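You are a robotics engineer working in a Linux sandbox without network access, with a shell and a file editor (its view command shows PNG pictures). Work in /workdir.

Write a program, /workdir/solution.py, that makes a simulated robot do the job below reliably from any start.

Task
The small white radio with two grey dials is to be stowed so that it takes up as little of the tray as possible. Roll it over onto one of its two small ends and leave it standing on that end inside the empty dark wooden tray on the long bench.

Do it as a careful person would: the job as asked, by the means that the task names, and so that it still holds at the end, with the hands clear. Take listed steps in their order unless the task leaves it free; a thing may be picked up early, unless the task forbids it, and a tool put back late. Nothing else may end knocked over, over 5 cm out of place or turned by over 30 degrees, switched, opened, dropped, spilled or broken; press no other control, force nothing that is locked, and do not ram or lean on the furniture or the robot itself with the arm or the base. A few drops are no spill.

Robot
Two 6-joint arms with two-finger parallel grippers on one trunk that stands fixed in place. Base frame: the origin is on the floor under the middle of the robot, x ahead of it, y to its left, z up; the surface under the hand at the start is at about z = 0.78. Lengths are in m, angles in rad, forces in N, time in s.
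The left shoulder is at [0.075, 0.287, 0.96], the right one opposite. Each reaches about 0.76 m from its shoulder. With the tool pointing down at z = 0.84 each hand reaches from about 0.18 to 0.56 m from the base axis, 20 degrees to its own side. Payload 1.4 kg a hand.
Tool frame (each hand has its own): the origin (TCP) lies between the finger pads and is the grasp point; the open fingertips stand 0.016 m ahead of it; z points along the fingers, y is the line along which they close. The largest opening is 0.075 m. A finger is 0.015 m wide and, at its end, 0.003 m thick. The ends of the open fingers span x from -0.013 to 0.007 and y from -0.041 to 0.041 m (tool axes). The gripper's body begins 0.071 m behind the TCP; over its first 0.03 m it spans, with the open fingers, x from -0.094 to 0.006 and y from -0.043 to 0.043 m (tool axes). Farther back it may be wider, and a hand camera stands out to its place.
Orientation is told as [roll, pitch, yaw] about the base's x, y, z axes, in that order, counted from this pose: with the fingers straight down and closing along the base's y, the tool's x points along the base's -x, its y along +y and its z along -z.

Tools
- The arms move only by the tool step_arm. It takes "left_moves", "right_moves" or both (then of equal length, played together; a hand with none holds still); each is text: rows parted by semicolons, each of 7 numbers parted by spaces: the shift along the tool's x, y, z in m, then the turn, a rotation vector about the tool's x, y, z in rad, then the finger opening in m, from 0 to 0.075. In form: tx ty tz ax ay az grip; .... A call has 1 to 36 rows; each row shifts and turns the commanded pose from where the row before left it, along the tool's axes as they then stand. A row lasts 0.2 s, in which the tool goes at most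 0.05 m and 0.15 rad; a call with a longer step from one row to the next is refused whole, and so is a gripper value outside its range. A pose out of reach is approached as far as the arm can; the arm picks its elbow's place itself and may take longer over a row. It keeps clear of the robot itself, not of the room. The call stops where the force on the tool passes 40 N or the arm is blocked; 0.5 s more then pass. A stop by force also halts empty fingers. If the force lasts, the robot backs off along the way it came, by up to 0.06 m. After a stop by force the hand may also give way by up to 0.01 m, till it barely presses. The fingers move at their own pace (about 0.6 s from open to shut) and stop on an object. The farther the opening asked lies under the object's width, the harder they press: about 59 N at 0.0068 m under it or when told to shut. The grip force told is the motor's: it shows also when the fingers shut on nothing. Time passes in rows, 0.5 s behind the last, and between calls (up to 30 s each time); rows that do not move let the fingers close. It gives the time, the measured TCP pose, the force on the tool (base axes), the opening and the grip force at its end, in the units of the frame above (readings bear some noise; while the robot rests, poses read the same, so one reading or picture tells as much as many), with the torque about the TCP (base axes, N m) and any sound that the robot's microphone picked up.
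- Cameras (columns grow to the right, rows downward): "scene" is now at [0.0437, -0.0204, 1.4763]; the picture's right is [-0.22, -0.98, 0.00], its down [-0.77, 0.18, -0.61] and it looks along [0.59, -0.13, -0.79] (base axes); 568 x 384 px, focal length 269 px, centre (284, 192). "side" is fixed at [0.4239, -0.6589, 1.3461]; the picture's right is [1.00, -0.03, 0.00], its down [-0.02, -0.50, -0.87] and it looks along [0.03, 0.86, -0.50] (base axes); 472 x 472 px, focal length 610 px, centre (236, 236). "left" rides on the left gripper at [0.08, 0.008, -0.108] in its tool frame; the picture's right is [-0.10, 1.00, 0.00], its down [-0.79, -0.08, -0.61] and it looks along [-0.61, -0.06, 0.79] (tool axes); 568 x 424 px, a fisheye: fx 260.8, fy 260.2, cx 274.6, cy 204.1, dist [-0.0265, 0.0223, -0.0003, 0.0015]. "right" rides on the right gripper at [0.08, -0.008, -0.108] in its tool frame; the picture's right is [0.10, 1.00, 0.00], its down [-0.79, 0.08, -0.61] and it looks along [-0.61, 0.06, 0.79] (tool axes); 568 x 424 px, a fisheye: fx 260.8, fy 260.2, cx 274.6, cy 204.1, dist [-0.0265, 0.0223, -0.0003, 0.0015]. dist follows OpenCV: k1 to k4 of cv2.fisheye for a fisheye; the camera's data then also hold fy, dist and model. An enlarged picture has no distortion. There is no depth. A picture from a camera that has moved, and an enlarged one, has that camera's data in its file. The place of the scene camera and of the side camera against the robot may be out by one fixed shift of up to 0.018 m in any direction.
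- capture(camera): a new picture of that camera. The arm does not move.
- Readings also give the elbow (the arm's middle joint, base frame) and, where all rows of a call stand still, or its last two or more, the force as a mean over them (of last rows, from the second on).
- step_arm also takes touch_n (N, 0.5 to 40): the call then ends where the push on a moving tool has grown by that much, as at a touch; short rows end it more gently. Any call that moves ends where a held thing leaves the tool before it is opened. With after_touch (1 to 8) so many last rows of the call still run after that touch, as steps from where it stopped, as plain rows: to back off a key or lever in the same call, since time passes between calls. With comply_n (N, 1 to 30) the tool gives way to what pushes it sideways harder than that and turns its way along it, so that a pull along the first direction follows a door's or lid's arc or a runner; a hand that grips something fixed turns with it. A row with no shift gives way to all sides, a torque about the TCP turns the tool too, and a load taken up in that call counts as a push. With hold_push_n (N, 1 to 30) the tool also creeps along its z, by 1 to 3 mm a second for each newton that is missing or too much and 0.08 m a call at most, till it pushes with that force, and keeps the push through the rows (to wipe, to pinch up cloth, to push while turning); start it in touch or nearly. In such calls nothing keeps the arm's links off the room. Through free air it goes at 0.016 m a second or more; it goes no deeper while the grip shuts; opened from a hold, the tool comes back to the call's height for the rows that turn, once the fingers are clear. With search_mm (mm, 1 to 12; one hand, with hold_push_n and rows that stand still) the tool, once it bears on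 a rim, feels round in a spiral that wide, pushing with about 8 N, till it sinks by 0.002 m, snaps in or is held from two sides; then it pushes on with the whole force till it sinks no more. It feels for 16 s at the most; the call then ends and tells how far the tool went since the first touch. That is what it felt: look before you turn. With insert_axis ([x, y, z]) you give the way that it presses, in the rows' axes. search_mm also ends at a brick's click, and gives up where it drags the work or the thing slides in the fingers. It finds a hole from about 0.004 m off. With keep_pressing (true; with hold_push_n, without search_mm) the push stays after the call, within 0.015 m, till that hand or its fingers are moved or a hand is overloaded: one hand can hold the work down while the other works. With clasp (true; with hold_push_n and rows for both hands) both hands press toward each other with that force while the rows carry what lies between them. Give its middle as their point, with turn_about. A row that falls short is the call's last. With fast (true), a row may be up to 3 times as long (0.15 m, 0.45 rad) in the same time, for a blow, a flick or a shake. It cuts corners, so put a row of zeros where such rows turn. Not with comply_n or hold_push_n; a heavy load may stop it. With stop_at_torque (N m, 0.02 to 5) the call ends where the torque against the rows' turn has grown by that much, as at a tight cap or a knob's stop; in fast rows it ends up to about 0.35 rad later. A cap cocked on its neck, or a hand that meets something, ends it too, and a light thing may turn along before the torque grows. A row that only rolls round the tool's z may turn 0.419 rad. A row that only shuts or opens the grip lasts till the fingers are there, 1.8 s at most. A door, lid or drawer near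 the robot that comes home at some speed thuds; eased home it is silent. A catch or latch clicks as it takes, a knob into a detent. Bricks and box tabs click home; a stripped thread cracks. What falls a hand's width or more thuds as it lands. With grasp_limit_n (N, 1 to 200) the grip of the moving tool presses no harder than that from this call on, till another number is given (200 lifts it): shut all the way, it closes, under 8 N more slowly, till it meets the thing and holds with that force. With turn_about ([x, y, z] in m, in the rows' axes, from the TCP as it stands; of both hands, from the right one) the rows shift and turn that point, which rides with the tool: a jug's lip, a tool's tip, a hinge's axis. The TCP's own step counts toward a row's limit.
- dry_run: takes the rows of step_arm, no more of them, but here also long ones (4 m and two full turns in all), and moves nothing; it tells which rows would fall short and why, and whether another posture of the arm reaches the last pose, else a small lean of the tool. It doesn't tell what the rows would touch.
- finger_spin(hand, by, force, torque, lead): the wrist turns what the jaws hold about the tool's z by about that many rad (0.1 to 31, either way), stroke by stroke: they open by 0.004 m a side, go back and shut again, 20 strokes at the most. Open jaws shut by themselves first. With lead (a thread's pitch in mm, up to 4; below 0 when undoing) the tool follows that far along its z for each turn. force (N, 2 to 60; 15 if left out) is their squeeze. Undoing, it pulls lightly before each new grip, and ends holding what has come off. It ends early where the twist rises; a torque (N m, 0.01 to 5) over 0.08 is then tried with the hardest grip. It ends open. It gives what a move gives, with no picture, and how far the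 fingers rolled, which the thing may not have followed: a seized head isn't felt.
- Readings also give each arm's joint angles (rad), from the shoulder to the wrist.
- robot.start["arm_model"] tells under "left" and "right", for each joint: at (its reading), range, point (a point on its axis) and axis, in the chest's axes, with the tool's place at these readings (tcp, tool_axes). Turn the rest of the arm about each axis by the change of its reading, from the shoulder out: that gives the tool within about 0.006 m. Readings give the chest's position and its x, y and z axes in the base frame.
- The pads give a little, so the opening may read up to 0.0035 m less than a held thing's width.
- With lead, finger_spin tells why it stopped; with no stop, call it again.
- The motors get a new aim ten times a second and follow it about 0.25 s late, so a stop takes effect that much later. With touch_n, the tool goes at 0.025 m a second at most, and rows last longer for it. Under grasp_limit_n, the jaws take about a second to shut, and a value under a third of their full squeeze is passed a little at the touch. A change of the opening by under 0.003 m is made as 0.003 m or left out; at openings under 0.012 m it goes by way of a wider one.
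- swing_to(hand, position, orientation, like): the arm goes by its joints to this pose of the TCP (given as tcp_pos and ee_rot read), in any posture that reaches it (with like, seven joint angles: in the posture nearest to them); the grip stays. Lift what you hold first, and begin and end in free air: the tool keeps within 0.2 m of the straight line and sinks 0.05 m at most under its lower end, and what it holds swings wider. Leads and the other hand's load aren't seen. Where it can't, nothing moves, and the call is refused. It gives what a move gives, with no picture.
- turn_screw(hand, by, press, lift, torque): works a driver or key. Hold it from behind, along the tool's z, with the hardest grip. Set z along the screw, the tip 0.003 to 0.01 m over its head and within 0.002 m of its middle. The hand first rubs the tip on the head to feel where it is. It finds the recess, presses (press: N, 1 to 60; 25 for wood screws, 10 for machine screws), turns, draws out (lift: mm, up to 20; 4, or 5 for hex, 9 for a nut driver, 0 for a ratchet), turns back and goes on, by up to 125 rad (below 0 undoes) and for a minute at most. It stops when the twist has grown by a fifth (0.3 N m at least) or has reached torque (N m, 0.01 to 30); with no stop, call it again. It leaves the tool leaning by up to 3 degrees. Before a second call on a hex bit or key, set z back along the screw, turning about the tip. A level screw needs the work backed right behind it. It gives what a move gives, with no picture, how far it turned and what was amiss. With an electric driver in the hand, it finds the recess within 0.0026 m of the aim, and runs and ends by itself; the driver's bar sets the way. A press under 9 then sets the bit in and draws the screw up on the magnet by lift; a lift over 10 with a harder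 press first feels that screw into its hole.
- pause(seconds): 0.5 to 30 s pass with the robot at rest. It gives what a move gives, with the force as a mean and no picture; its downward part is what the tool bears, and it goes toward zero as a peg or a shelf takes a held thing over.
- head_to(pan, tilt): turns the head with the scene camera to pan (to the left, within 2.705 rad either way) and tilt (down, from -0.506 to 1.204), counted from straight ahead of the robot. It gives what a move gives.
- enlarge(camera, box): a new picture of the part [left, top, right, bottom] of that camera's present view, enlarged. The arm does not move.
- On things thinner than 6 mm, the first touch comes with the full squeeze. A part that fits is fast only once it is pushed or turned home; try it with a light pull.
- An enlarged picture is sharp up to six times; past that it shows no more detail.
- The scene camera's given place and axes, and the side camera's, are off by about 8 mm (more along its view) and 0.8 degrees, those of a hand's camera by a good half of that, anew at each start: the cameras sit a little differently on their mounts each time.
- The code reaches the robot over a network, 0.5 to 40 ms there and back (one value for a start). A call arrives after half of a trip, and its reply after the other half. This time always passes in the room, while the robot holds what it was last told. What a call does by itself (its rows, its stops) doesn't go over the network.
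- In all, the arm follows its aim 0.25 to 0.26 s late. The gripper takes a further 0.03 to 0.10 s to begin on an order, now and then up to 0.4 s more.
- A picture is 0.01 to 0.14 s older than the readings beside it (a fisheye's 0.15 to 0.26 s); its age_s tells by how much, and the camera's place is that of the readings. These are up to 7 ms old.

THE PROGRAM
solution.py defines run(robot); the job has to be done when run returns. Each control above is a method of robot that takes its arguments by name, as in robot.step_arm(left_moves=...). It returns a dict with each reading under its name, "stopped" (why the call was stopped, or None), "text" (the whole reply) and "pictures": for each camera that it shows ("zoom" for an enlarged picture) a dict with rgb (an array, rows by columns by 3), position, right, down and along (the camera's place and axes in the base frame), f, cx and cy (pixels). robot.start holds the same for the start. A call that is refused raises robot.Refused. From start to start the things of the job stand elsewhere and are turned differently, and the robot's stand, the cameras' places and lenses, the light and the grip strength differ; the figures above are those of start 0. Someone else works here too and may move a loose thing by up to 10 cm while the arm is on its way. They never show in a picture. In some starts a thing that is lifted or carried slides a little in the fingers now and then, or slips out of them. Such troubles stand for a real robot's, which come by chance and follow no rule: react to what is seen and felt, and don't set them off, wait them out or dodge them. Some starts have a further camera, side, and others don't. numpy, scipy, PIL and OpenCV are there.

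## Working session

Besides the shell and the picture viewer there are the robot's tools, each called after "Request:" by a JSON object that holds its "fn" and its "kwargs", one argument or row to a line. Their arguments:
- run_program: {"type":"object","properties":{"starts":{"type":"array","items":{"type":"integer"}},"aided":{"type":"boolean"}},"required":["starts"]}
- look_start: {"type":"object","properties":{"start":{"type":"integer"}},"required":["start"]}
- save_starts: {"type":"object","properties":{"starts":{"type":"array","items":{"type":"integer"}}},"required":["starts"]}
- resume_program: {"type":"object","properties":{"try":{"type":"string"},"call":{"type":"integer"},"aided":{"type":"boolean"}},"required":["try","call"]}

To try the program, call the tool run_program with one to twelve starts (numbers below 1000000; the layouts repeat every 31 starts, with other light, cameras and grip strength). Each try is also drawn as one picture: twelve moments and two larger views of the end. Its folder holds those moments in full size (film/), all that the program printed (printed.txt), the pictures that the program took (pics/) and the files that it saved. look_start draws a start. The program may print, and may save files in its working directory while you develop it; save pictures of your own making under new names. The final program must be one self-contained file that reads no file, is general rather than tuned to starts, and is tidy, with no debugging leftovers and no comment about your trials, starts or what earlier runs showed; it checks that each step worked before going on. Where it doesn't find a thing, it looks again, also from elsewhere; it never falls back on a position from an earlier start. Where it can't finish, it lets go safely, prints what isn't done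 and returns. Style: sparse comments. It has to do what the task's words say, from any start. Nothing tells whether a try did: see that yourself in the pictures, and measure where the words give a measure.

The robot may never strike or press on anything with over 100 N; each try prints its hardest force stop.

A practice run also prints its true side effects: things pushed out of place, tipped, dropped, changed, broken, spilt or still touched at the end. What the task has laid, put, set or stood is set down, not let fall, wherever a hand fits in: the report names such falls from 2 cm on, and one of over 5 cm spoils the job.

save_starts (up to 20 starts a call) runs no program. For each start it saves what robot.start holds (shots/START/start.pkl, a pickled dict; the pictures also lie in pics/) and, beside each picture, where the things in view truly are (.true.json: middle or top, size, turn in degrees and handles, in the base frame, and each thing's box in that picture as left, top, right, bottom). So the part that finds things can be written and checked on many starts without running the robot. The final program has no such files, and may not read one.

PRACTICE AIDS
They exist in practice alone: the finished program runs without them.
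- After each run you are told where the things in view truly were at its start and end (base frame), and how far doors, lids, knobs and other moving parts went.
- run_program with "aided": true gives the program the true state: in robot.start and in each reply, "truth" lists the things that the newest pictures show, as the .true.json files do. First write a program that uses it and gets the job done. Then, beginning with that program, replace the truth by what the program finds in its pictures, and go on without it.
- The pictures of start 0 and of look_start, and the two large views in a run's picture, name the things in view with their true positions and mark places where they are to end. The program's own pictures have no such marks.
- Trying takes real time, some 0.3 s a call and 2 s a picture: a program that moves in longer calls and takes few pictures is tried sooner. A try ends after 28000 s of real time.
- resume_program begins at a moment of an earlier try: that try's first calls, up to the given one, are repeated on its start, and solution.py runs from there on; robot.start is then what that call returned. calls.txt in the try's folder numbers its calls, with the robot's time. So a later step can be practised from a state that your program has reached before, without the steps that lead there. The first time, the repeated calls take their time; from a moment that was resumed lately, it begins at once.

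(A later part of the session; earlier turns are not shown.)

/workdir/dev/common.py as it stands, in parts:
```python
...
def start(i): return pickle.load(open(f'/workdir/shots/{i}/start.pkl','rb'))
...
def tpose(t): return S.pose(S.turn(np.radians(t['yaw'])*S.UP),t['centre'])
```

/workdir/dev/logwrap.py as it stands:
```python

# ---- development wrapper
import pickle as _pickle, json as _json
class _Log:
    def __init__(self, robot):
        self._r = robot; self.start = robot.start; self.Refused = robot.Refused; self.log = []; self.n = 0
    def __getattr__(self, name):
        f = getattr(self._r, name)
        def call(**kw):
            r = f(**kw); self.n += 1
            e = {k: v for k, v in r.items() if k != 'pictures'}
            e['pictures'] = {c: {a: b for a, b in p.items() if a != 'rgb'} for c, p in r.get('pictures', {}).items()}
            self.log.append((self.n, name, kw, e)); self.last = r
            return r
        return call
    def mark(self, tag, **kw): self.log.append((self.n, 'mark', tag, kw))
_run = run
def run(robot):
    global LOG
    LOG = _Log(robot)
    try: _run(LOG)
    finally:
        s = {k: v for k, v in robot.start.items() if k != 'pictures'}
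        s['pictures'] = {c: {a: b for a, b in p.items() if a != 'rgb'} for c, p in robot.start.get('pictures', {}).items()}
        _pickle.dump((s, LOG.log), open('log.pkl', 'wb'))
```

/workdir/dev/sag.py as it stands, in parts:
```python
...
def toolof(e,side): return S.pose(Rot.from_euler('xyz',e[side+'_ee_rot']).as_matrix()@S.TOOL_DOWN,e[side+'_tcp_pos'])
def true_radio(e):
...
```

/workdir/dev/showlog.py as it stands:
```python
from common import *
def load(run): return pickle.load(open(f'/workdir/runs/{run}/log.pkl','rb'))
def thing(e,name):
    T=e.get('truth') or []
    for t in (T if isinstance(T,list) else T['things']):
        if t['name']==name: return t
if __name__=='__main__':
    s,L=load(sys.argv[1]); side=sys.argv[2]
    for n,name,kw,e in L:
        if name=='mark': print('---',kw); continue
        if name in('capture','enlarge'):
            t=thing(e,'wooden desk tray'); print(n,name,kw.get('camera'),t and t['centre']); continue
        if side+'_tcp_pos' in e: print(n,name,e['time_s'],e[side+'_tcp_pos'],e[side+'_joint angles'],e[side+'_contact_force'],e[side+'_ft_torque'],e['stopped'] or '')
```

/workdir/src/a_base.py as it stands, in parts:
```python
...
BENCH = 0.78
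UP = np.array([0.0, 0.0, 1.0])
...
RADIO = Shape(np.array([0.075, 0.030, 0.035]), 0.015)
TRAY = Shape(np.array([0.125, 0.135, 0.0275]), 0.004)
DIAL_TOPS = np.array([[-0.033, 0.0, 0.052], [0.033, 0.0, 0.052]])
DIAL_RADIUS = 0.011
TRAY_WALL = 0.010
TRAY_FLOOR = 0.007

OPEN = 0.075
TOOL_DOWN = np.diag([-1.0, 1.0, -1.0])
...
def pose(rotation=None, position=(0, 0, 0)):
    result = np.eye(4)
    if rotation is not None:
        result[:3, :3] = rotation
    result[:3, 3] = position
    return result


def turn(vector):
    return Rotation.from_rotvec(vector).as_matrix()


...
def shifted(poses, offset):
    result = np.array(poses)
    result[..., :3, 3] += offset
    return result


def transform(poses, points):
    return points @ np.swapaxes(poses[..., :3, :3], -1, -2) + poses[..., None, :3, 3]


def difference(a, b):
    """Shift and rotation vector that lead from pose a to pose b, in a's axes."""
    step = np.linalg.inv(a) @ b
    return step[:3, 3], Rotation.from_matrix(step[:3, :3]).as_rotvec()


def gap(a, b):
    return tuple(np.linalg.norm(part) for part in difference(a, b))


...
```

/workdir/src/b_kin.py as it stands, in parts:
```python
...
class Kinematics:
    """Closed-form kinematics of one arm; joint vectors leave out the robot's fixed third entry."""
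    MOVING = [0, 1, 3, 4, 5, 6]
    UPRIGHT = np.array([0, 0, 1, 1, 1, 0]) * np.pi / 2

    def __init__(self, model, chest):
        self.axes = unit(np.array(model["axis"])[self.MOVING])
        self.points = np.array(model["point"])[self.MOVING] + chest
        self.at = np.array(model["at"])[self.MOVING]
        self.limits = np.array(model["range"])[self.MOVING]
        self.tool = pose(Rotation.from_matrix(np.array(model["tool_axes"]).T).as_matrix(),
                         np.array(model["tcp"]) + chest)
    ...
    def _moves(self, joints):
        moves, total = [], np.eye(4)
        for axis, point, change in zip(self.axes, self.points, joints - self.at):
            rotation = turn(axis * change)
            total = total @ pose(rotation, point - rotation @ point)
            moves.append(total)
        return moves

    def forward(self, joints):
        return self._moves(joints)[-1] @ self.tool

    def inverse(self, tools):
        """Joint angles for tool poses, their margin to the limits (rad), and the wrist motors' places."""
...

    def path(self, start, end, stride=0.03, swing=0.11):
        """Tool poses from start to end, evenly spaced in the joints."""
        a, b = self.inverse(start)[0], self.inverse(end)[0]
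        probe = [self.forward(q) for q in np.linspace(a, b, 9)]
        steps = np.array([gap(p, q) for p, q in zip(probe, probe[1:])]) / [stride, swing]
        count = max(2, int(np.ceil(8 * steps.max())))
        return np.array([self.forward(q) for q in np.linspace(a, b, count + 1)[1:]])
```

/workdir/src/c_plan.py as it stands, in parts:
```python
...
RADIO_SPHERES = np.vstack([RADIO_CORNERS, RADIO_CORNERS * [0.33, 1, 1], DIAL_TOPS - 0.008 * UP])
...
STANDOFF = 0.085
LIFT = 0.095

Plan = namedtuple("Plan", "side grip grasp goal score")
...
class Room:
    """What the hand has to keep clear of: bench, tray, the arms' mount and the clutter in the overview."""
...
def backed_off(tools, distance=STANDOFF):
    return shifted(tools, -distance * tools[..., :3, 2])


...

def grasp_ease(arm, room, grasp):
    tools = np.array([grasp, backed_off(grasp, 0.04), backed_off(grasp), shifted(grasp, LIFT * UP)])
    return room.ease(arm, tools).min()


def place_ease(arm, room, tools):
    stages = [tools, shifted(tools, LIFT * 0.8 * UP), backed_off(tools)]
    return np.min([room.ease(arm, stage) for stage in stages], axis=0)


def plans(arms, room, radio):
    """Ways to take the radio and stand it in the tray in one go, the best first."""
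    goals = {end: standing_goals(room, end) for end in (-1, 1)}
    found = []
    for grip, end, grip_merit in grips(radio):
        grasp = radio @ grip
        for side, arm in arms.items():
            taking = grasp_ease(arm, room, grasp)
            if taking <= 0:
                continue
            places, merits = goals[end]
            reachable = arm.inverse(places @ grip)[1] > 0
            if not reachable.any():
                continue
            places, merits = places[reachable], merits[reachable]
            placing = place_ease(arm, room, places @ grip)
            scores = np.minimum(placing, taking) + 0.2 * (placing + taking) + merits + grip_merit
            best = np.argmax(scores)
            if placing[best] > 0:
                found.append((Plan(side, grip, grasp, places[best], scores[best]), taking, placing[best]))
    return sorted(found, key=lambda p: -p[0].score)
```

View /workdir/dev/m.png

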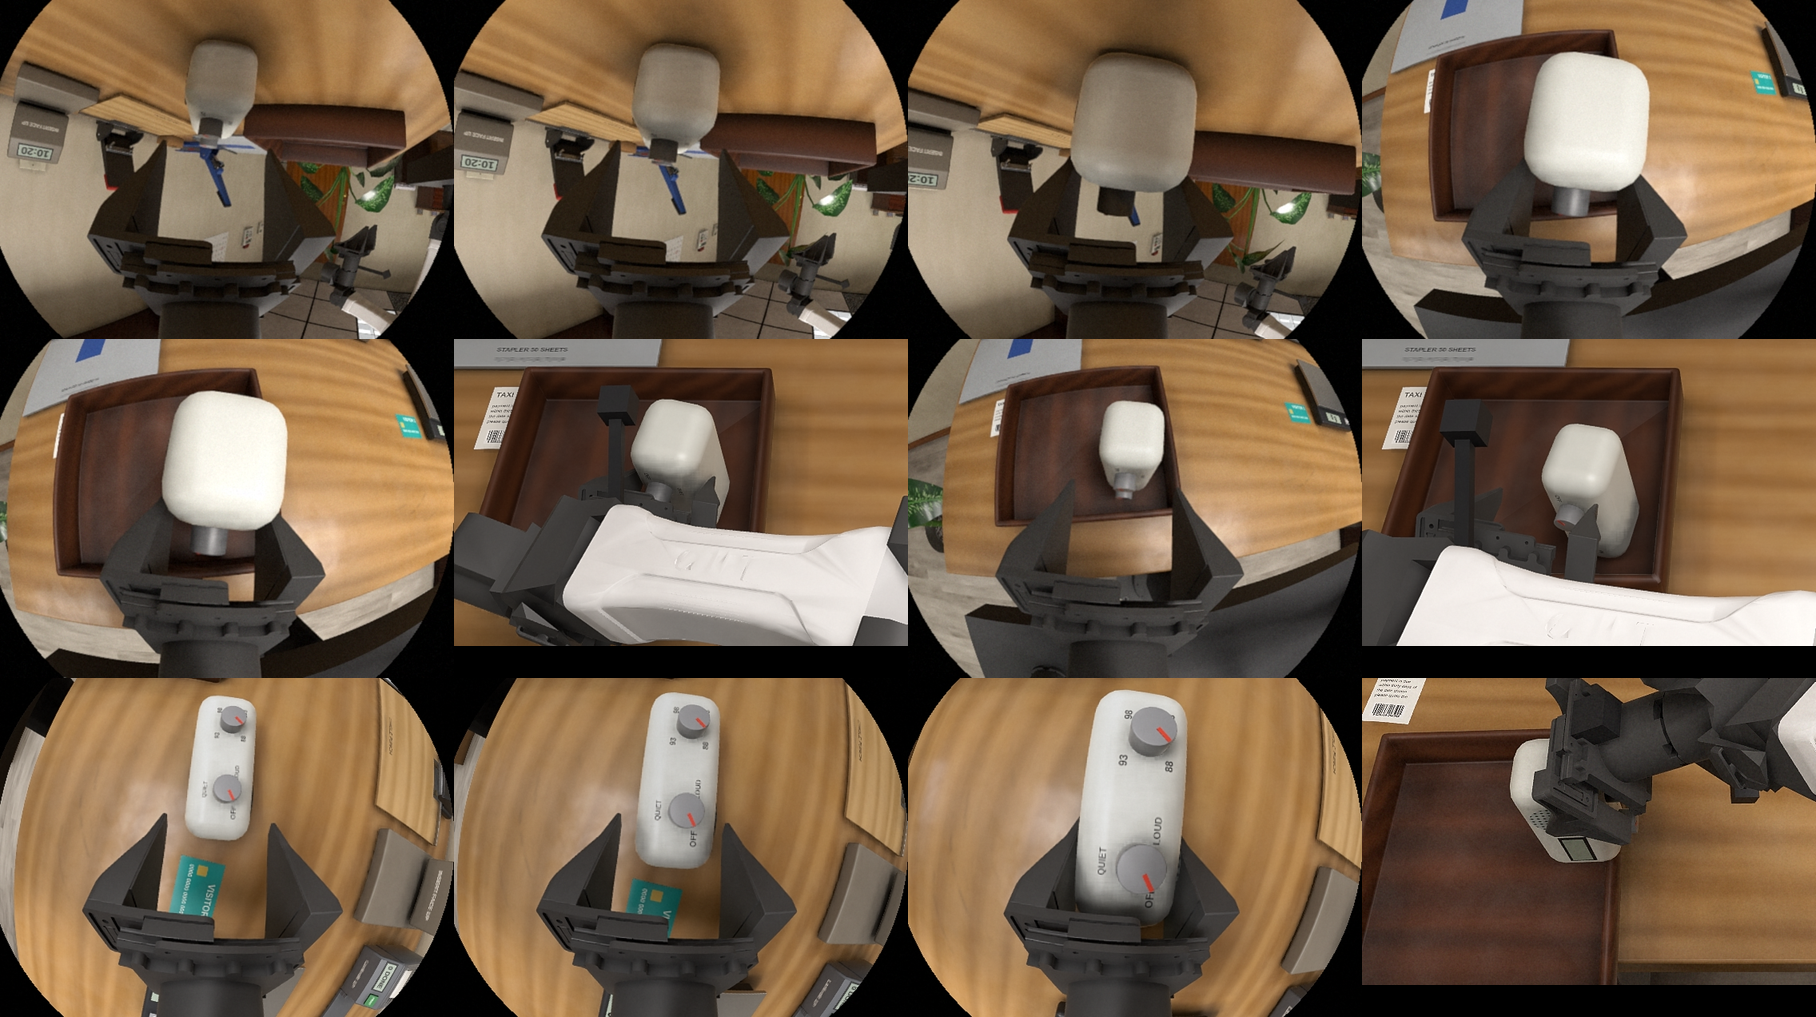

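```bash
cd /workdir; python3 - <<'E'
s=open('src/b_kin.py').read()
s=s.replace('''    def path(self,''','''    def sag(self, joints, load):
        """How far each joint gives way under a weight (N) in the fingers."""
        moves = self._moves(joints)
        held = (moves[-1] @ self.tool @ [0, 0, 0.015, 1])[:3]
        levers = [m[:3, :3] @ axis @ np.cross(UP, held - transform(m, point[None])[0])
                  for m, axis, point in zip(moves, self.axes, self.points)]
        return load * np.array(levers) / self.STIFFNESS

    def path(self,''')
s=s.replace('''    UPRIGHT =''','''    STIFFNESS = np.array([80.0, 80.0, 80.0, 10.0, 10.0, 10.0])
    UPRIGHT =''')
open('src/b_kin.py','w').write(s)
s=open('src/a_base.py').read()
s=s.replace('TRAY_FLOOR = 0.007','TRAY_FLOOR = 0.004').replace('DIAL_RADIUS = 0.011\n','DIAL_RADIUS = 0.011\nRADIO_WEIGHT = 5.0\n')
open('src/a_base.py','w').write(s)
s=open('src/c_plan.py').read()
s=s.replace("LIFT = 0.095\n","CARRY_HEIGHT = BENCH + 2 * TRAY.half[2] + 0.03\n")
s=s.replace('''def grasp_ease(arm, room, grasp):
    tools = np.array([grasp, backed_off(grasp, 0.04), backed_off(grasp), shifted(grasp, LIFT * UP)])
''','''def underside(radios):
    return transform(radios, RADIO_SPHERES)[..., 2].min(-1) - RADIO.radius


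def at_height(tools, grip, height=CARRY_HEIGHT):
    """The tool poses, raised or lowered so that the held radio's underside is at that height."""
    return shifted(tools, (height - underside(tools @ np.linalg.inv(grip)))[..., None] * UP)


def grasp_ease(arm, room, grasp, grip):
    tools = np.array([grasp, backed_off(grasp, 0.04), backed_off(grasp), at_height(grasp, grip)])
''')
s=s.replace('''def place_ease(arm, room, tools):
    stages = [tools, shifted(tools, LIFT * 0.8 * UP), backed_off(tools)]''','''def place_ease(arm, room, tools, grip):
    stages = [tools, at_height(tools, grip), backed_off(tools)]''')
s=s.replace("grasp_ease(arm, room, grasp)\n","grasp_ease(arm, room, grasp, grip)\n").replace("place_ease(arm, room, places @ grip)","place_ease(arm, room, places @ grip, grip)")
open('src/c_plan.py','w').write(s)
E
cat > src/e_motion.py <<'E'

# ---------------------------------------------------------------- motion

class Setback(Exception):
    """A step did not work out."""


def straight(start, end, stride=0.02, swing=0.08):
    shift, spin = difference(start, end)
    count = max(1, int(np.ceil(max(np.linalg.norm(shift) / stride, np.linalg.norm(spin) / swing))))
    return np.array([start @ pose(turn(spin * t), shift * t) for t in np.arange(1, count + 1) / count])


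class Hand:
    """One arm. `tool` is the pose read, `target` the pose wanted, `aim` the pose commanded to get it."""

    def __init__(self, robot, side):
        self.robot, self.side = robot, side
        self.arm = Kinematics(robot.start["arm_model"][side], np.array(robot.start["chest position"]))
        self.opening = OPEN
        self.load = 0.0
        self.trim = np.zeros(6)
        self.read(robot.start)
        self.aim = self.target = self.tool

    def read(self, reply):
        rotation = Rotation.from_euler("xyz", reply[self.side + "_ee_rot"]).as_matrix() @ TOOL_DOWN
        self.tool = pose(rotation, reply[self.side + "_tcp_pos"])
        self.width = reply[self.side + "_gripper_width"]

    def move(self, path, load=None, trim=None):
        """Run through the poses, while the allowances for load and friction pass over to the given ones."""
        joints, margins, _ = self.arm.inverse(path)
        if margins.min() < -0.1:
            raise Setback(f"the {self.side} arm cannot reach that far")
        loads = np.linspace(self.load, self.load if load is None else load, len(path) + 1)[1:]
        trims = np.linspace(self.trim, np.zeros(6) if trim is None else trim, len(path) + 1)[1:]
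        aims = []
        for q, weight, extra in zip(joints, loads, trims):
            aim = self.arm.forward(np.clip(q - self.arm.sag(q, weight) + extra, *self.arm.limits.T))
            aims.extend(straight(aims[-1] if aims else self.aim, aim, 0.048, 0.145))
        self.target, self.load, self.trim = path[-1], loads[-1], trims[-1]
        for first in range(0, len(aims), 36):
            self._send(aims[first:first + 36])

    def _send(self, aims):
        rows = [np.concatenate([*difference(a, b), [self.opening]]) for a, b in zip([self.aim, *aims], aims)]
        text = ";".join(" ".join(f"{value:.6f}" for value in row) for row in rows)
        reply = self.robot.step_arm(**{self.side + "_moves": text})
        self.read(reply)
        self.aim = aims[-1]
        if reply["stopped"]:
            self.aim = self.target = self.tool
            raise Setback(f"the {self.side} arm was {reply['stopped']}")

    def go(self, target, stride=0.02, **allowances):
        self.move(straight(self.target, target, stride), **allowances)

    def settle(self, tries=2):
        """Take out what friction leaves between the reading and the target."""
        for _ in range(tries):
            distance, twist = gap(self.tool, self.target)
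            if distance < 0.003 and twist < 0.02:
                break
            error = self.arm.inverse(self.target)[0] - self.arm.inverse(self.tool)[0]
            self.move(self.target[None], trim=np.clip(self.trim + 0.8 * error, -0.04, 0.04))

    def fingers(self, opening):
        self.opening = opening
        self._send([self.aim] * 3)

E
cat > dev/aided1.py <<'E'

def true_thing(reply, name):
    for t in reply.get('truth', []):
        if t['name'] == name: return t
def tp(t): return pose(turn(np.radians(t['yaw'])*UP), t['centre'])
def zoom(robot, p, c, size):
    d = np.array(c)-p['position']; z = d@p['along']
    u = p['cx']+p['f']*(d@p['right'])/z; v = p['cy']+p['f']*(d@p['down'])/z; h = p['f']*size/z
    return robot.enlarge(camera='scene', box=[int(u-h*1.4), int(v-h), int(u+h*1.4), int(v+h)])
def tell(tag, r, hand):
    t = true_thing(r, 'battery radio')
    if tag in ('shut','lifted','low','down','open'): print(tag, hand.width, t and (t['tilt'], t['foot_top_z'][0]), t and np.round(transform(np.linalg.inv(hand.tool), np.array([t['centre']]))[0], 3), 'off', np.round(gap(hand.target, hand.tool), 3))
def run(robot):
    hands = {s: Hand(robot, s) for s in ('left', 'right')}
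    def park(h):
        out = 0.55 if h.side == 'left' else -0.55
        park = pose(turn(out*UP)@TOOL_DOWN, h.arm.base*[1,1,0]+[0.24*np.cos(out), 0.24*np.sin(out), 1.01])
        h.move(h.arm.path(h.target, park, 0.045, 0.14))
    for h in hands.values(): park(h)
    robot.head_to(pan=0.0, tilt=0.98)
    robot.mark('overview'); r = robot.capture(camera='scene'); ov = r['pictures']['scene']
    radio = tp(true_thing(r, 'battery radio')); room = Room(tp(true_thing(r, 'wooden desk tray')))
    robot.mark('zoom radio'); zoom(robot, ov, radio[:3,3], 0.11)
    h = None
    def look(tag):
        robot.mark(tag, side=h.side, grip=plan.grip); r = robot.capture(camera=h.side); tell(tag, r, h); return r
    try:
        for attempt in range(3):
            plan = plans({s: h.arm for s, h in hands.items()}, room, radio)[0][0]
            h = hands[plan.side]
            pre = backed_off(plan.grasp)
            h.move(h.arm.path(h.target, shifted(pre, 0.04*UP))); h.go(pre); h.settle()
            r = look('pre')
            t = true_thing(r, 'battery radio') or true_thing(robot.capture(camera='scene'), 'battery radio')
            if np.linalg.norm(t['centre']-radio[:3,3]) < 0.004: break
            print('moved'); radio = tp(t)
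            h.go(shifted(pre, 0.04*UP)); park(h)
        h.go(backed_off(plan.grasp, 0.055)); h.settle(); look('near')
        h.go(plan.grasp, 0.01); h.settle(); look('at')
        h.fingers(0.0); look('shut')
        h.move(straight(h.target, shifted(h.target, 0.006*UP), 0.002), load=RADIO_WEIGHT)
        h.go(at_height(plan.grasp, plan.grip)); look('lifted')
        place = plan.goal@plan.grip
        h.move(at_height(h.arm.path(h.target, at_height(place, plan.grip)), plan.grip)); look('over')
        robot.mark('zoom over'); zoom(robot, ov, plan.goal[:3,3]+0.04*UP, 0.2)
        h.go(shifted(place, 0.02*UP)); h.settle(); look('low')
        robot.mark('zoom low'); zoom(robot, ov, plan.goal[:3,3], 0.2)
        h.go(place, 0.005); h.move(np.array([place]*5), load=0.0)
        for k in range(2):
            dz = underside(h.tool@np.linalg.inv(plan.grip))-underside(h.target@np.linalg.inv(plan.grip))
            print('dz', round(dz,4), end=' ')
            h.go(shifted(h.target, dz*UP), 0.004)
        look('down')
        h.fingers(OPEN); look('open')
        h.go(backed_off(h.target), 0.01); look('back')
        h.go(shifted(h.target, 0.03*UP)); park(h)
    except Setback as e:
        print(e); look('setback'); h.load = 0; h.fingers(OPEN); park(h)
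    robot.mark('end'); robot.capture(camera='scene')
    robot.mark('zoom end'); zoom(robot, ov, plan.goal[:3,3], 0.2)
E
cat src/a_base.py src/b_kin.py src/c_plan.py src/e_motion.py dev/aided1.py dev/logwrap.py > solution.py
```

```text
(no output)
```

Request:
{"fn": "run_program", "kwargs": {
  "starts": [0,1,2,3,4,5],
  "aided": true
}}

```text
start 0: the program ran to its end; ended at 42 s after 41 calls; force stops 0; side effects: none; picture: runs/007_start0/film.png
truly, at the start (base frame, m): battery radio middle [0.58, -0.125, 0.815], turned -53.0 degrees; wooden desk tray middle [0.45, 0.1, 0.807], turned 90.0 degrees; battery radio volume dial middle [0.558, -0.1, 0.858], turned to -0.0 degrees (shut 0.0, open 240.0); battery radio tuning dial middle [0.598, -0.153, 0.858], turned to -0.0 degrees (shut 0.0, open 270.0); visitor badge middle [0.51, -0.33, 0.78], turned -87.0 degrees; taxi receipt middle [0.52, 0.33, 0.781], its own corners [[0.48, 0.362, 0.78], [0.475, 0.306, 0.78], [0.56, 0.298, 0.78], [0.565, 0.355, 0.78]], 100% lying open
truly, at the end (base frame, m): battery radio middle [0.449, 0.093, 0.859], turned -94.0 degrees; wooden desk tray middle [0.45, 0.1, 0.807], turned 90.0 degrees; postal scale tare key middle [0.502, -0.545, 0.81], slid to -0.0 (shut 0.0, open 0.002); visitor badge middle [0.51, -0.33, 0.78], turned -87.0 degrees; taxi receipt middle [0.52, 0.33, 0.781], its own corners [[0.48, 0.362, 0.78], [0.475, 0.306, 0.78], [0.56, 0.298, 0.78], [0.565, 0.355, 0.78]], 100% lying open; battery radio volume dial middle [0.451, 0.136, 0.892], turned to 0.0 degrees (shut 0.0, open 240.0); postal scale middle [0.58, -0.49, 0.799], turned -90.0 degrees; battery radio tuning dial middle [0.451, 0.136, 0.826], turned to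 0.0 degrees (shut 0.0, open 270.0); top bench drawer near the plant middle [0.438, 0.28, 0.64], slid to 0.0 (shut 0.0, open 0.39)
truly, parts that move: battery radio volume dial turns from 0 (shut) to 240 (open) degrees: -0 at the start, -0 to -0 on the way, 0 at the end; battery radio tuning dial turns from 0 (shut) to 270 (open) degrees: -0 at the start, -0 to -0 on the way, 0 at the end; top bench drawer near the plant slides from 0 (shut) to 390 (open) mm: 0 at the start, 0 to 0 on the way, 0 at the end; postal scale tare key slides from 0 (shut) to 2 (open) mm: -0 at the start, -0 to -0 on the way, -0 at the end; two-hole punch lever turns from 0 (shut) to 50 (open) degrees: -0 at the start, -0 to -0 on the way, -0 at the end; heavy stapler lever turns from 0 (shut) to 50 (open) degrees: -0 at the start, -0 to -0 on the way, -0 at the end
shut 0.0597 (0, 0.78) [-0.026 -0.005  0.031] off [0.001 0.01 ]
lifted 0.0597 (2, 0.842) [-0.023 -0.007  0.033] off [0.016 0.028]
low 0.0597 (94, 0.805) [-0.019  0.003  0.035] off [0.002 0.004]
dz -0.0005 dz 0.0 down 0.0597 (93, 0.784) [-0.018  0.002  0.034] off [0.001 0.017]
open 0.0749 (90, 0.784) [-0.019  0.     0.037] off [0.001 0.013]

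start 1: the program ran to its end; ended at 41 s after 40 calls; force stops 0; side effects: none; picture: runs/007_start1/film.png
truly, at the start (base frame, m): battery radio middle [0.539, -0.068, 0.815], turned 54.0 degrees; wooden desk tray middle [0.436, 0.173, 0.807], turned -2.0 degrees; postal scale tare key middle [0.502, -0.495, 0.81], slid to -0.0 (shut 0.0, open 0.002); battery radio volume dial middle [0.522, -0.097, 0.858], turned to 0.0 degrees (shut 0.0, open 240.0); battery radio tuning dial middle [0.561, -0.043, 0.858], turned to 0.0 degrees (shut 0.0, open 270.0); postal scale middle [0.58, -0.44, 0.799], turned -90.0 degrees; visitor badge middle [0.51, -0.28, 0.78], turned -87.0 degrees
truly, at the end (base frame, m): battery radio middle [0.389, 0.159, 0.859], turned -4.0 degrees; wooden desk tray middle [0.436, 0.173, 0.807], turned -2.0 degrees; battery radio volume dial middle [0.347, 0.17, 0.892], turned to 0.0 degrees (shut 0.0, open 240.0); postal scale tare key middle [0.502, -0.495, 0.81], slid to -0.0 (shut 0.0, open 0.002); battery radio tuning dial middle [0.347, 0.17, 0.826], turned to 0.0 degrees (shut 0.0, open 270.0); taxi receipt middle [0.52, 0.38, 0.781], its own corners [[0.48, 0.412, 0.78], [0.475, 0.355, 0.78], [0.56, 0.348, 0.78], [0.565, 0.405, 0.78]], 100% lying open; visitor badge middle [0.51, -0.28, 0.78], turned -87.0 degrees; postal scale middle [0.58, -0.44, 0.799], turned -90.0 degrees; top bench drawer near the plant middle [0.438, 0.33, 0.64], slid to 0.0 (shut 0.0, open 0.39)
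truly, parts that move: postal scale tare key slides from 0 (shut) to 2 (open) mm: -0 at the start, -0 to -0 on the way, -0 at the end; battery radio volume dial turns from 0 (shut) to 240 (open) degrees: 0 at the start, 0 to 0 on the way, 0 at the end; battery radio tuning dial turns from 0 (shut) to 270 (open) degrees: 0 at the start, 0 to 0 on the way, 0 at the end; top bench drawer near the plant slides from 0 (shut) to 390 (open) mm: 0 at the start, 0 to 0 on the way, 0 at the end; label printer print key slides from 0 (shut) to 2 (open) mm: -0 at the start, -0 to -0 on the way, -0 at the end; middle bench drawer near the plant slides from 0 (shut) to 390 (open) mm: 0 at the start, 0 to 0 on the way, 0 at the end
shut 0.0607 (0, 0.78) [-0.009  0.005  0.018] off [0.003 0.005]
lifted 0.0607 (1, 0.853) [-0.007  0.006  0.019] off [0.007 0.012]
low 0.0607 (94, 0.803) [-0.011 -0.007  0.015] off [0.001 0.008]
dz 0.0012 dz 0.0004 down 0.0607 (93, 0.784) [-0.01  -0.007  0.015] off [0.001 0.008]
open 0.0747 (90, 0.784) [-0.011 -0.009  0.021] off [0.001 0.007]

start 2: the program ran to its end; ended at 49 s after 46 calls; force stops 0; side effects: none; picture: runs/007_start2/film.png
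truly, at the start (base frame, m): battery radio middle [0.494, -0.135, 0.815], turned 102.0 degrees; wooden desk tray middle [0.311, 0.118, 0.807], turned -87.0 degrees; battery radio volume dial middle [0.504, -0.166, 0.858], turned to 0.0 degrees (shut 0.0, open 240.0); battery radio tuning dial middle [0.49, -0.102, 0.858], turned to 0.0 degrees (shut 0.0, open 270.0); visitor badge middle [0.51, -0.28, 0.78], turned -87.0 degrees; postal scale tare key middle [0.502, -0.495, 0.81], slid to -0.0 (shut 0.0, open 0.002)
truly, at the end (base frame, m): battery radio middle [0.316, 0.125, 0.859], turned 105.0 degrees; wooden desk tray middle [0.311, 0.118, 0.807], turned -87.0 degrees; battery radio tuning dial middle [0.327, 0.167, 0.892], turned to 0.0 degrees (shut 0.0, open 270.0); postal scale tare key middle [0.502, -0.495, 0.81], slid to -0.0 (shut 0.0, open 0.002); battery radio volume dial middle [0.327, 0.167, 0.826], turned to 0.0 degrees (shut 0.0, open 240.0); taxi receipt middle [0.52, 0.38, 0.781], its own corners [[0.48, 0.412, 0.78], [0.475, 0.356, 0.78], [0.56, 0.348, 0.78], [0.565, 0.405, 0.78]], 100% lying open; visitor badge middle [0.51, -0.28, 0.78], turned -87.0 degrees; postal scale middle [0.58, -0.44, 0.799], turned -90.0 degrees; top bench drawer near the plant middle [0.438, 0.33, 0.64], slid to 0.0 (shut 0.0, open 0.39)
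truly, parts that move: battery radio volume dial turns from 0 (shut) to 240 (open) degrees: 0 at the start, 0 to 0 on the way, 0 at the end; battery radio tuning dial turns from 0 (shut) to 270 (open) degrees: 0 at the start, 0 to 0 on the way, 0 at the end; postal scale tare key slides from 0 (shut) to 2 (open) mm: -0 at the start, -0 to -0 on the way, -0 at the end; top bench drawer near the plant slides from 0 (shut) to 390 (open) mm: 0 at the start, 0 to 0 on the way, 0 at the end; label printer print key slides from 0 (shut) to 2 (open) mm: -0 at the start, -0 to -0 on the way, -0 at the end; label printer lid turns from 0 (shut) to 95 (open) degrees: -0 at the start, -0 to -0 on the way, -0 at the end; two-hole punch lever turns from 0 (shut) to 50 (open) degrees: -0 at the start, -0 to -0 on the way, -0 at the end
moved
shut 0.06 (0, 0.78) [-0.016  0.002  0.026] off [0.001 0.003]
lifted 0.06 (0, 0.853) [-0.014  0.002  0.028] off [0.008 0.005]
low 0.06 (85, 0.795) [-0.027  0.001  0.025] off [0.001 0.007]
dz 0.008 dz 0.0007 down 0.06 (87, 0.784) [-0.028  0.     0.025] off [0.003 0.024]
open 0.075 (90, 0.784) [-0.03  -0.002  0.025] off [0.002 0.017]

start 3: the program ran to its end; ended at 43 s after 43 calls; force stops 0; side effects: none; picture: runs/007_start3/film.png
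truly, at the start (base frame, m): battery radio middle [0.58, -0.039, 0.815], turned 176.0 degrees; wooden desk tray middle [0.45, 0.15, 0.807], turned 90.0 degrees; battery radio tuning dial middle [0.547, -0.033, 0.858], turned to 0.0 degrees (shut 0.0, open 270.0); visitor badge middle [0.51, -0.28, 0.78], turned -87.0 degrees; battery radio volume dial middle [0.613, -0.039, 0.858], turned to 0.0 degrees (shut 0.0, open 240.0)
truly, at the end (base frame, m): battery radio middle [0.451, 0.133, 0.859], turned 96.0 degrees; wooden desk tray middle [0.45, 0.15, 0.807], turned 90.0 degrees; postal scale tare key middle [0.502, -0.495, 0.81], slid to -0.0 (shut 0.0, open 0.002); battery radio tuning dial middle [0.448, 0.176, 0.892], turned to 0.0 degrees (shut 0.0, open 270.0); taxi receipt middle [0.52, 0.38, 0.781], its own corners [[0.48, 0.412, 0.78], [0.475, 0.355, 0.78], [0.56, 0.348, 0.78], [0.565, 0.405, 0.78]], 100% lying open; battery radio volume dial middle [0.448, 0.176, 0.826], turned to 0.0 degrees (shut 0.0, open 240.0); visitor badge middle [0.51, -0.28, 0.78], turned -87.0 degrees; postal scale middle [0.58, -0.44, 0.799], turned -90.0 degrees; top bench drawer near the plant middle [0.438, 0.33, 0.64], slid to 0.0 (shut 0.0, open 0.39)
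truly, parts that move: battery radio tuning dial turns from 0 (shut) to 270 (open) degrees: 0 at the start, 0 to 0 on the way, 0 at the end; battery radio volume dial turns from 0 (shut) to 240 (open) degrees: 0 at the start, 0 to 0 on the way, 0 at the end; top bench drawer near the plant slides from 0 (shut) to 390 (open) mm: 0 at the start, 0 to 0 on the way, 0 at the end; postal scale tare key slides from 0 (shut) to 2 (open) mm: -0 at the start, -0 to -0 on the way, -0 at the end; two-hole punch lever turns from 0 (shut) to 50 (open) degrees: -0 at the start, -0 to -0 on the way, -0 at the end; label printer print key slides from 0 (shut) to 2 (open) mm: -0 at the start, -0 to -0 on the way, -0 at the end; heavy stapler lever turns from 0 (shut) to 50 (open) degrees: -0 at the start, -0 to -0 on the way, -0 at the end; middle bench drawer near the plant slides from 0 (shut) to 390 (open) mm: 0 at the start, 0 to 0 on the way, 0 at the end
shut 0.0598 (0, 0.78) [0.    0.009 0.012] off [0.006 0.017]
lifted 0.0598 (1, 0.85) [0.003 0.009 0.015] off [0.007 0.003]
low 0.0598 (88, 0.804) [-0.011 -0.003  0.003] off [0.003 0.012]
dz 0.0009 dz 0.0001 down 0.0598 (88, 0.784) [-0.01  -0.003  0.002] off [0.001 0.017]
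open 0.0749 (90, 0.784) [-0.01  -0.001  0.006] off [0.    0.004]

start 4: the program ran to its end; ended at 43 s after 42 calls; force stops 0; side effects: none; picture: runs/007_start4/film.png
truly, at the start (base frame, m): battery radio middle [0.625, -0.059, 0.815], turned -162.0 degrees; wooden desk tray middle [0.475, 0.178, 0.807], turned 94.0 degrees; battery radio tuning dial middle [0.593, -0.066, 0.858], turned to -0.0 degrees (shut 0.0, open 270.0); visitor badge middle [0.56, -0.23, 0.78], turned -87.0 degrees; battery radio volume dial middle [0.656, -0.046, 0.858], turned to -0.0 degrees (shut 0.0, open 240.0)
truly, at the end (base frame, m): battery radio middle [0.406, 0.21, 0.819], turned 101.0 degrees; wooden desk tray middle [0.474, 0.178, 0.807], turned 94.0 degrees; battery radio tuning dial middle [0.403, 0.243, 0.862], turned to 0.0 degrees (shut 0.0, open 270.0); battery radio volume dial middle [0.415, 0.178, 0.862], turned to 0.0 degrees (shut 0.0, open 240.0); postal scale tare key middle [0.552, -0.445, 0.81], slid to -0.0 (shut 0.0, open 0.002); taxi receipt middle [0.57, 0.43, 0.781], its own corners [[0.53, 0.462, 0.78], [0.525, 0.406, 0.78], [0.61, 0.398, 0.78], [0.615, 0.455, 0.78]], 100% lying open; visitor badge middle [0.56, -0.23, 0.78], turned -87.0 degrees; postal scale middle [0.63, -0.39, 0.799], turned -90.0 degrees; top bench drawer near the plant middle [0.488, 0.38, 0.64], slid to 0.0 (shut 0.0, open 0.39)
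truly, parts that move: battery radio tuning dial turns from 0 (shut) to 270 (open) degrees: -0 at the start, -0 to -0 on the way, 0 at the end; battery radio volume dial turns from 0 (shut) to 240 (open) degrees: -0 at the start, -0 to -0 on the way, 0 at the end; top bench drawer near the plant slides from 0 (shut) to 390 (open) mm: 0 at the start, 0 to 0 on the way, 0 at the end; postal scale tare key slides from 0 (shut) to 2 (open) mm: -0 at the start, -0 to -0 on the way, -0 at the end; label printer print key slides from 0 (shut) to 2 (open) mm: -0 at the start, -0 to -0 on the way, -0 at the end; label printer lid turns from 0 (shut) to 95 (open) degrees: -0 at the start, -0 to -0 on the way, -0 at the end; two-hole punch lever turns from 0 (shut) to 50 (open) degrees: -0 at the start, -0 to -0 on the way, -0 at the end
shut 0.0614 (0, 0.78) [ 0.047  0.003 -0.044] off [0.005 0.005]
lifted 0.0599 (33, 0.786) [ 0.063 -0.003 -0.006] off [0.006 0.022]
low 0.0598 (60, 0.86) [ 0.07  -0.012  0.   ] off [0.002 0.009]
dz -0.0211 dz -0.0185 down 0.0598 (57, 0.802) [ 0.071 -0.012 -0.002] off [0.011 0.065]
open 0.0749 (0, 0.784) [0.057 0.003 0.081] off [0.008 0.024]

start 5: the program ran to its end; ended at 53 s after 46 calls; force stops 0; side effects: none; picture: runs/007_start5/film.png
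truly, at the start (base frame, m): battery radio middle [0.496, -0.02, 0.815], turned -40.0 degrees; wooden desk tray middle [0.45, 0.2, 0.807], turned 90.0 degrees; visitor badge middle [0.51, -0.23, 0.78], turned -87.0 degrees; postal scale tare key middle [0.502, -0.445, 0.81], slid to -0.0 (shut 0.0, open 0.002); postal scale middle [0.58, -0.39, 0.799], turned -90.0 degrees; battery radio tuning dial middle [0.519, -0.044, 0.858], turned to -0.0 degrees (shut 0.0, open 270.0); battery radio volume dial middle [0.469, -0.001, 0.858], turned to -0.0 degrees (shut 0.0, open 240.0); sharpener crank middle [0.68, -0.575, 0.841], turned to 0.0 degrees (shut 0.0, open 360.0); taxi receipt middle [0.52, 0.43, 0.781], its own corners [[0.48, 0.462, 0.78], [0.475, 0.405, 0.78], [0.56, 0.398, 0.78], [0.565, 0.455, 0.78]], 100% lying open; label printer print key middle [0.838, -0.341, 0.851], slid to -0.0 (shut 0.0, open 0.002)
truly, at the end (base frame, m): battery radio middle [0.451, 0.169, 0.859], turned -99.0 degrees; wooden desk tray middle [0.45, 0.2, 0.807], turned 90.0 degrees; battery radio volume dial middle [0.453, 0.212, 0.892], turned to 0.0 degrees (shut 0.0, open 240.0); postal scale tare key middle [0.502, -0.445, 0.81], slid to -0.0 (shut 0.0, open 0.002); battery radio tuning dial middle [0.453, 0.212, 0.826], turned to 0.0 degrees (shut 0.0, open 270.0); taxi receipt middle [0.52, 0.43, 0.781], its own corners [[0.48, 0.462, 0.78], [0.475, 0.405, 0.78], [0.56, 0.398, 0.78], [0.565, 0.455, 0.78]], 100% lying open; postal scale middle [0.58, -0.39, 0.799], turned -90.0 degrees; visitor badge middle [0.51, -0.23, 0.78], turned -87.0 degrees; top bench drawer near the plant middle [0.438, 0.38, 0.64], slid to 0.0 (shut 0.0, open 0.39)
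truly, parts that move: postal scale tare key slides from 0 (shut) to 2 (open) mm: -0 at the start, -0 to -0 on the way, -0 at the end; battery radio tuning dial turns from 0 (shut) to 270 (open) degrees: -0 at the start, -0 to -0 on the way, 0 at the end; battery radio volume dial turns from 0 (shut) to 240 (open) degrees: -0 at the start, -0 to -0 on the way, 0 at the end; sharpener crank turns from 0 (shut) to 360 (open) degrees: 0 at the start, 0 to 0 on the way, 0 at the end; label printer print key slides from 0 (shut) to 2 (open) mm: -0 at the start, -0 to -0 on the way, -0 at the end; top bench drawer near the plant slides from 0 (shut) to 390 (open) mm: 0 at the start, 0 to 0 on the way, 0 at the end; heavy stapler lever turns from 0 (shut) to 50 (open) degrees: -0 at the start, -0 to -0 on the way, -0 at the end
moved
shut 0.0601 (0, 0.78) [-0.009 -0.003  0.018] off [0.003 0.006]
lifted 0.0601 (1, 0.852) [-0.007 -0.004  0.02 ] off [0.007 0.003]
low 0.0601 (90, 0.8) [-0.01   0.003  0.024] off [0.001 0.006]
dz 0.0041 dz 0.0002 down 0.0601 (90, 0.784) [-0.009  0.004  0.022] off [0.001 0.009]
open 0.0749 (90, 0.784) [-0.011 -0.     0.024] off [0.001 0.004]
```

```bash
cd /workdir/dev; cat > data.py <<'E'
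from sag import *
import cv2,os
def frames(run):
    """pictures of a logged run with tag, tool pose and truth"""
    s,L=load(run);files=sorted(f for f in glob.glob(f'/workdir/runs/{run}/pics/*.png') if not os.path.basename(f).startswith('000'))
    k=0;tag=None;info={};last=s;out=[]
    for n,name,kw,e in L:
        if name=='mark': tag=kw;info.update(e);continue
        if 'left_tcp_pos' in e: last=e
        for c,p in e['pictures'].items():
            p=dict(p);p['rgb']=cv2.imread(files[k])[...,::-1].copy();k+=1
            tr=thing(e,'wooden desk tray');side=info.get('side')
            out.append(dict(run=run,n=n,tag=tag,cam=kw.get('camera'),pic=p,radio=true_radio(e),radio_t=thing(e,'battery radio'),tray=tr and tpose(tr),side=side,grip=info.get('grip'),tool=side and toolof(last,side),reply=last,start=s))
    return out
E
python3 - <<'E'
from data import *
for run in ('007_start4','007_start2','007_start5'):
    for f in frames(run)[:9]:
        if f['radio_t'] and f['tag']!='zoom radio': print(run,f['tag'],f['reply']['time_s'],f['radio_t']['centre'],f['radio_t']['yaw'],f['tool'][:3,3] if f['side'] else '')
for i in range(6):
    for f in frames(f'007_start{i}'):
        if f['tag'] in('lifted','over','low') and f['radio'] is not None:
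            G=np.linalg.inv(f['tool'])@f['radio']@f['grip']; a,b=S.difference(np.eye(4),G)
            print(i,f['side'],f['tag'],np.round(a*1000),np.round(np.degrees(b),1))
E
```

```text
007_start4 overview 5.3 [0.625, -0.059, 0.815] -162.0 
007_start4 pre 11.7 [0.625, -0.059, 0.815] -162.0 [ 0.5438 -0.0853  0.8741]
007_start4 near 14.2 [0.542, -0.081, 0.815] -162.0 [ 0.5661 -0.0773  0.855 ]
007_start4 at 17.3 [0.543, -0.081, 0.815] -162.0 [ 0.6052 -0.0636  0.8232]
007_start4 shut 18.7 [0.544, -0.081, 0.815] -161.0 [ 0.6056 -0.0638  0.8233]
007_start4 lifted 21.3 [0.569, -0.078, 0.858] -156.0 [ 0.6104 -0.0619  0.9038]
007_start4 over 26.3 [0.401, 0.165, 1.011] 125.0 [0.4324 0.1183 0.9663]
007_start4 zoom over 26.3 [0.401, 0.165, 1.011] 125.0 [0.4324 0.1183 0.9663]
007_start2 overview 5.3 [0.494, -0.135, 0.815] 102.0 
007_start2 pre 10.9 [0.563, -0.095, 0.815] 101.0 [ 0.5083 -0.203   0.8886]
007_start2 pre 21.4 [0.563, -0.095, 0.815] 101.0 [ 0.546  -0.0008  0.8755]
007_start2 near 23.0 [0.563, -0.095, 0.815] 101.0 [ 0.55   -0.0235  0.8556]
007_start2 at 25.5 [0.563, -0.095, 0.815] 101.0 [ 0.5577 -0.065   0.8198]
007_start2 shut 26.8 [0.566, -0.095, 0.815] 101.0 [ 0.5578 -0.0658  0.8196]
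007_start2 lifted 29.5 [0.566, -0.095, 0.889] 101.0 [ 0.5582 -0.0652  0.8965]
007_start2 over 35.3 [0.314, 0.123, 0.932] -115.0 [0.313  0.1194 0.9698]
007_start5 overview 4.8 [0.496, -0.02, 0.815] -40.0 
007_start5 pre 11.8 [0.514, -0.084, 0.815] -38.0 [0.4463 0.0223 0.8971]
007_start5 pre 23.9 [0.514, -0.084, 0.815] -38.0 [ 0.4521 -0.0346  0.8814]
007_start5 near 25.7 [0.514, -0.084, 0.815] -38.0 [ 0.4681 -0.0481  0.8591]
007_start5 at 28.3 [0.514, -0.084, 0.815] -38.0 [ 0.4986 -0.0725  0.8207]
007_start5 shut 29.6 [0.513, -0.087, 0.815] -38.0 [ 0.4995 -0.0722  0.8213]
007_start5 lifted 32.4 [0.513, -0.087, 0.888] -38.0 [ 0.5    -0.0724  0.8968]
007_start5 over 38.0 [0.448, 0.169, 0.935] 1.0 [0.4515 0.178  0.9598]
0 left lifted [ 2. -7.  2.] [-0.6  0.4 -1. ]
0 left over [4. 4. 2.] [2.7 3.9 1.2]
0 left low [4. 5. 2.] [2.7 3.8 0.8]
1 right lifted [4. 6. 2.] [-0.1  0.7 -0.1]
1 right over [-2. -6. -3.] [0.9 4.4 4.7]
1 right low [-1. -6. -3.] [1.1 4.  4.6]
2 left lifted [2. 2. 3.] [0.7 0.  0.2]
2 left over [-9.  0.  2.] [-0.3 -5.   0.7]
2 left low [-9.  1.  1.] [-0.7 -4.9  0.8]
3 left lifted [6. 8. 5.] [-0.5  0.8  1.1]
3 left over [-10.  -3.  -6.] [-2.8 -2.5 -3.6]
3 left low [-8. -3. -7.] [-2.4 -2.  -3.4]
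4 right lifted [ 81.  -4. -16.] [ -1.7 -32.5  -4.5]
4 right over [ 88. -15. -11.] [ -4.2 -29.7  -5.4]
4 right low [ 87. -14. -11.] [ -4.2 -29.6  -5.4]
5 left lifted [ 4. -3.  3.] [0.5 0.6 0.6]
5 left over [0. 5. 7.] [2.6 0.2 1.8]
5 left low [1. 4. 7.] [2.2 0.2 1.3]
```

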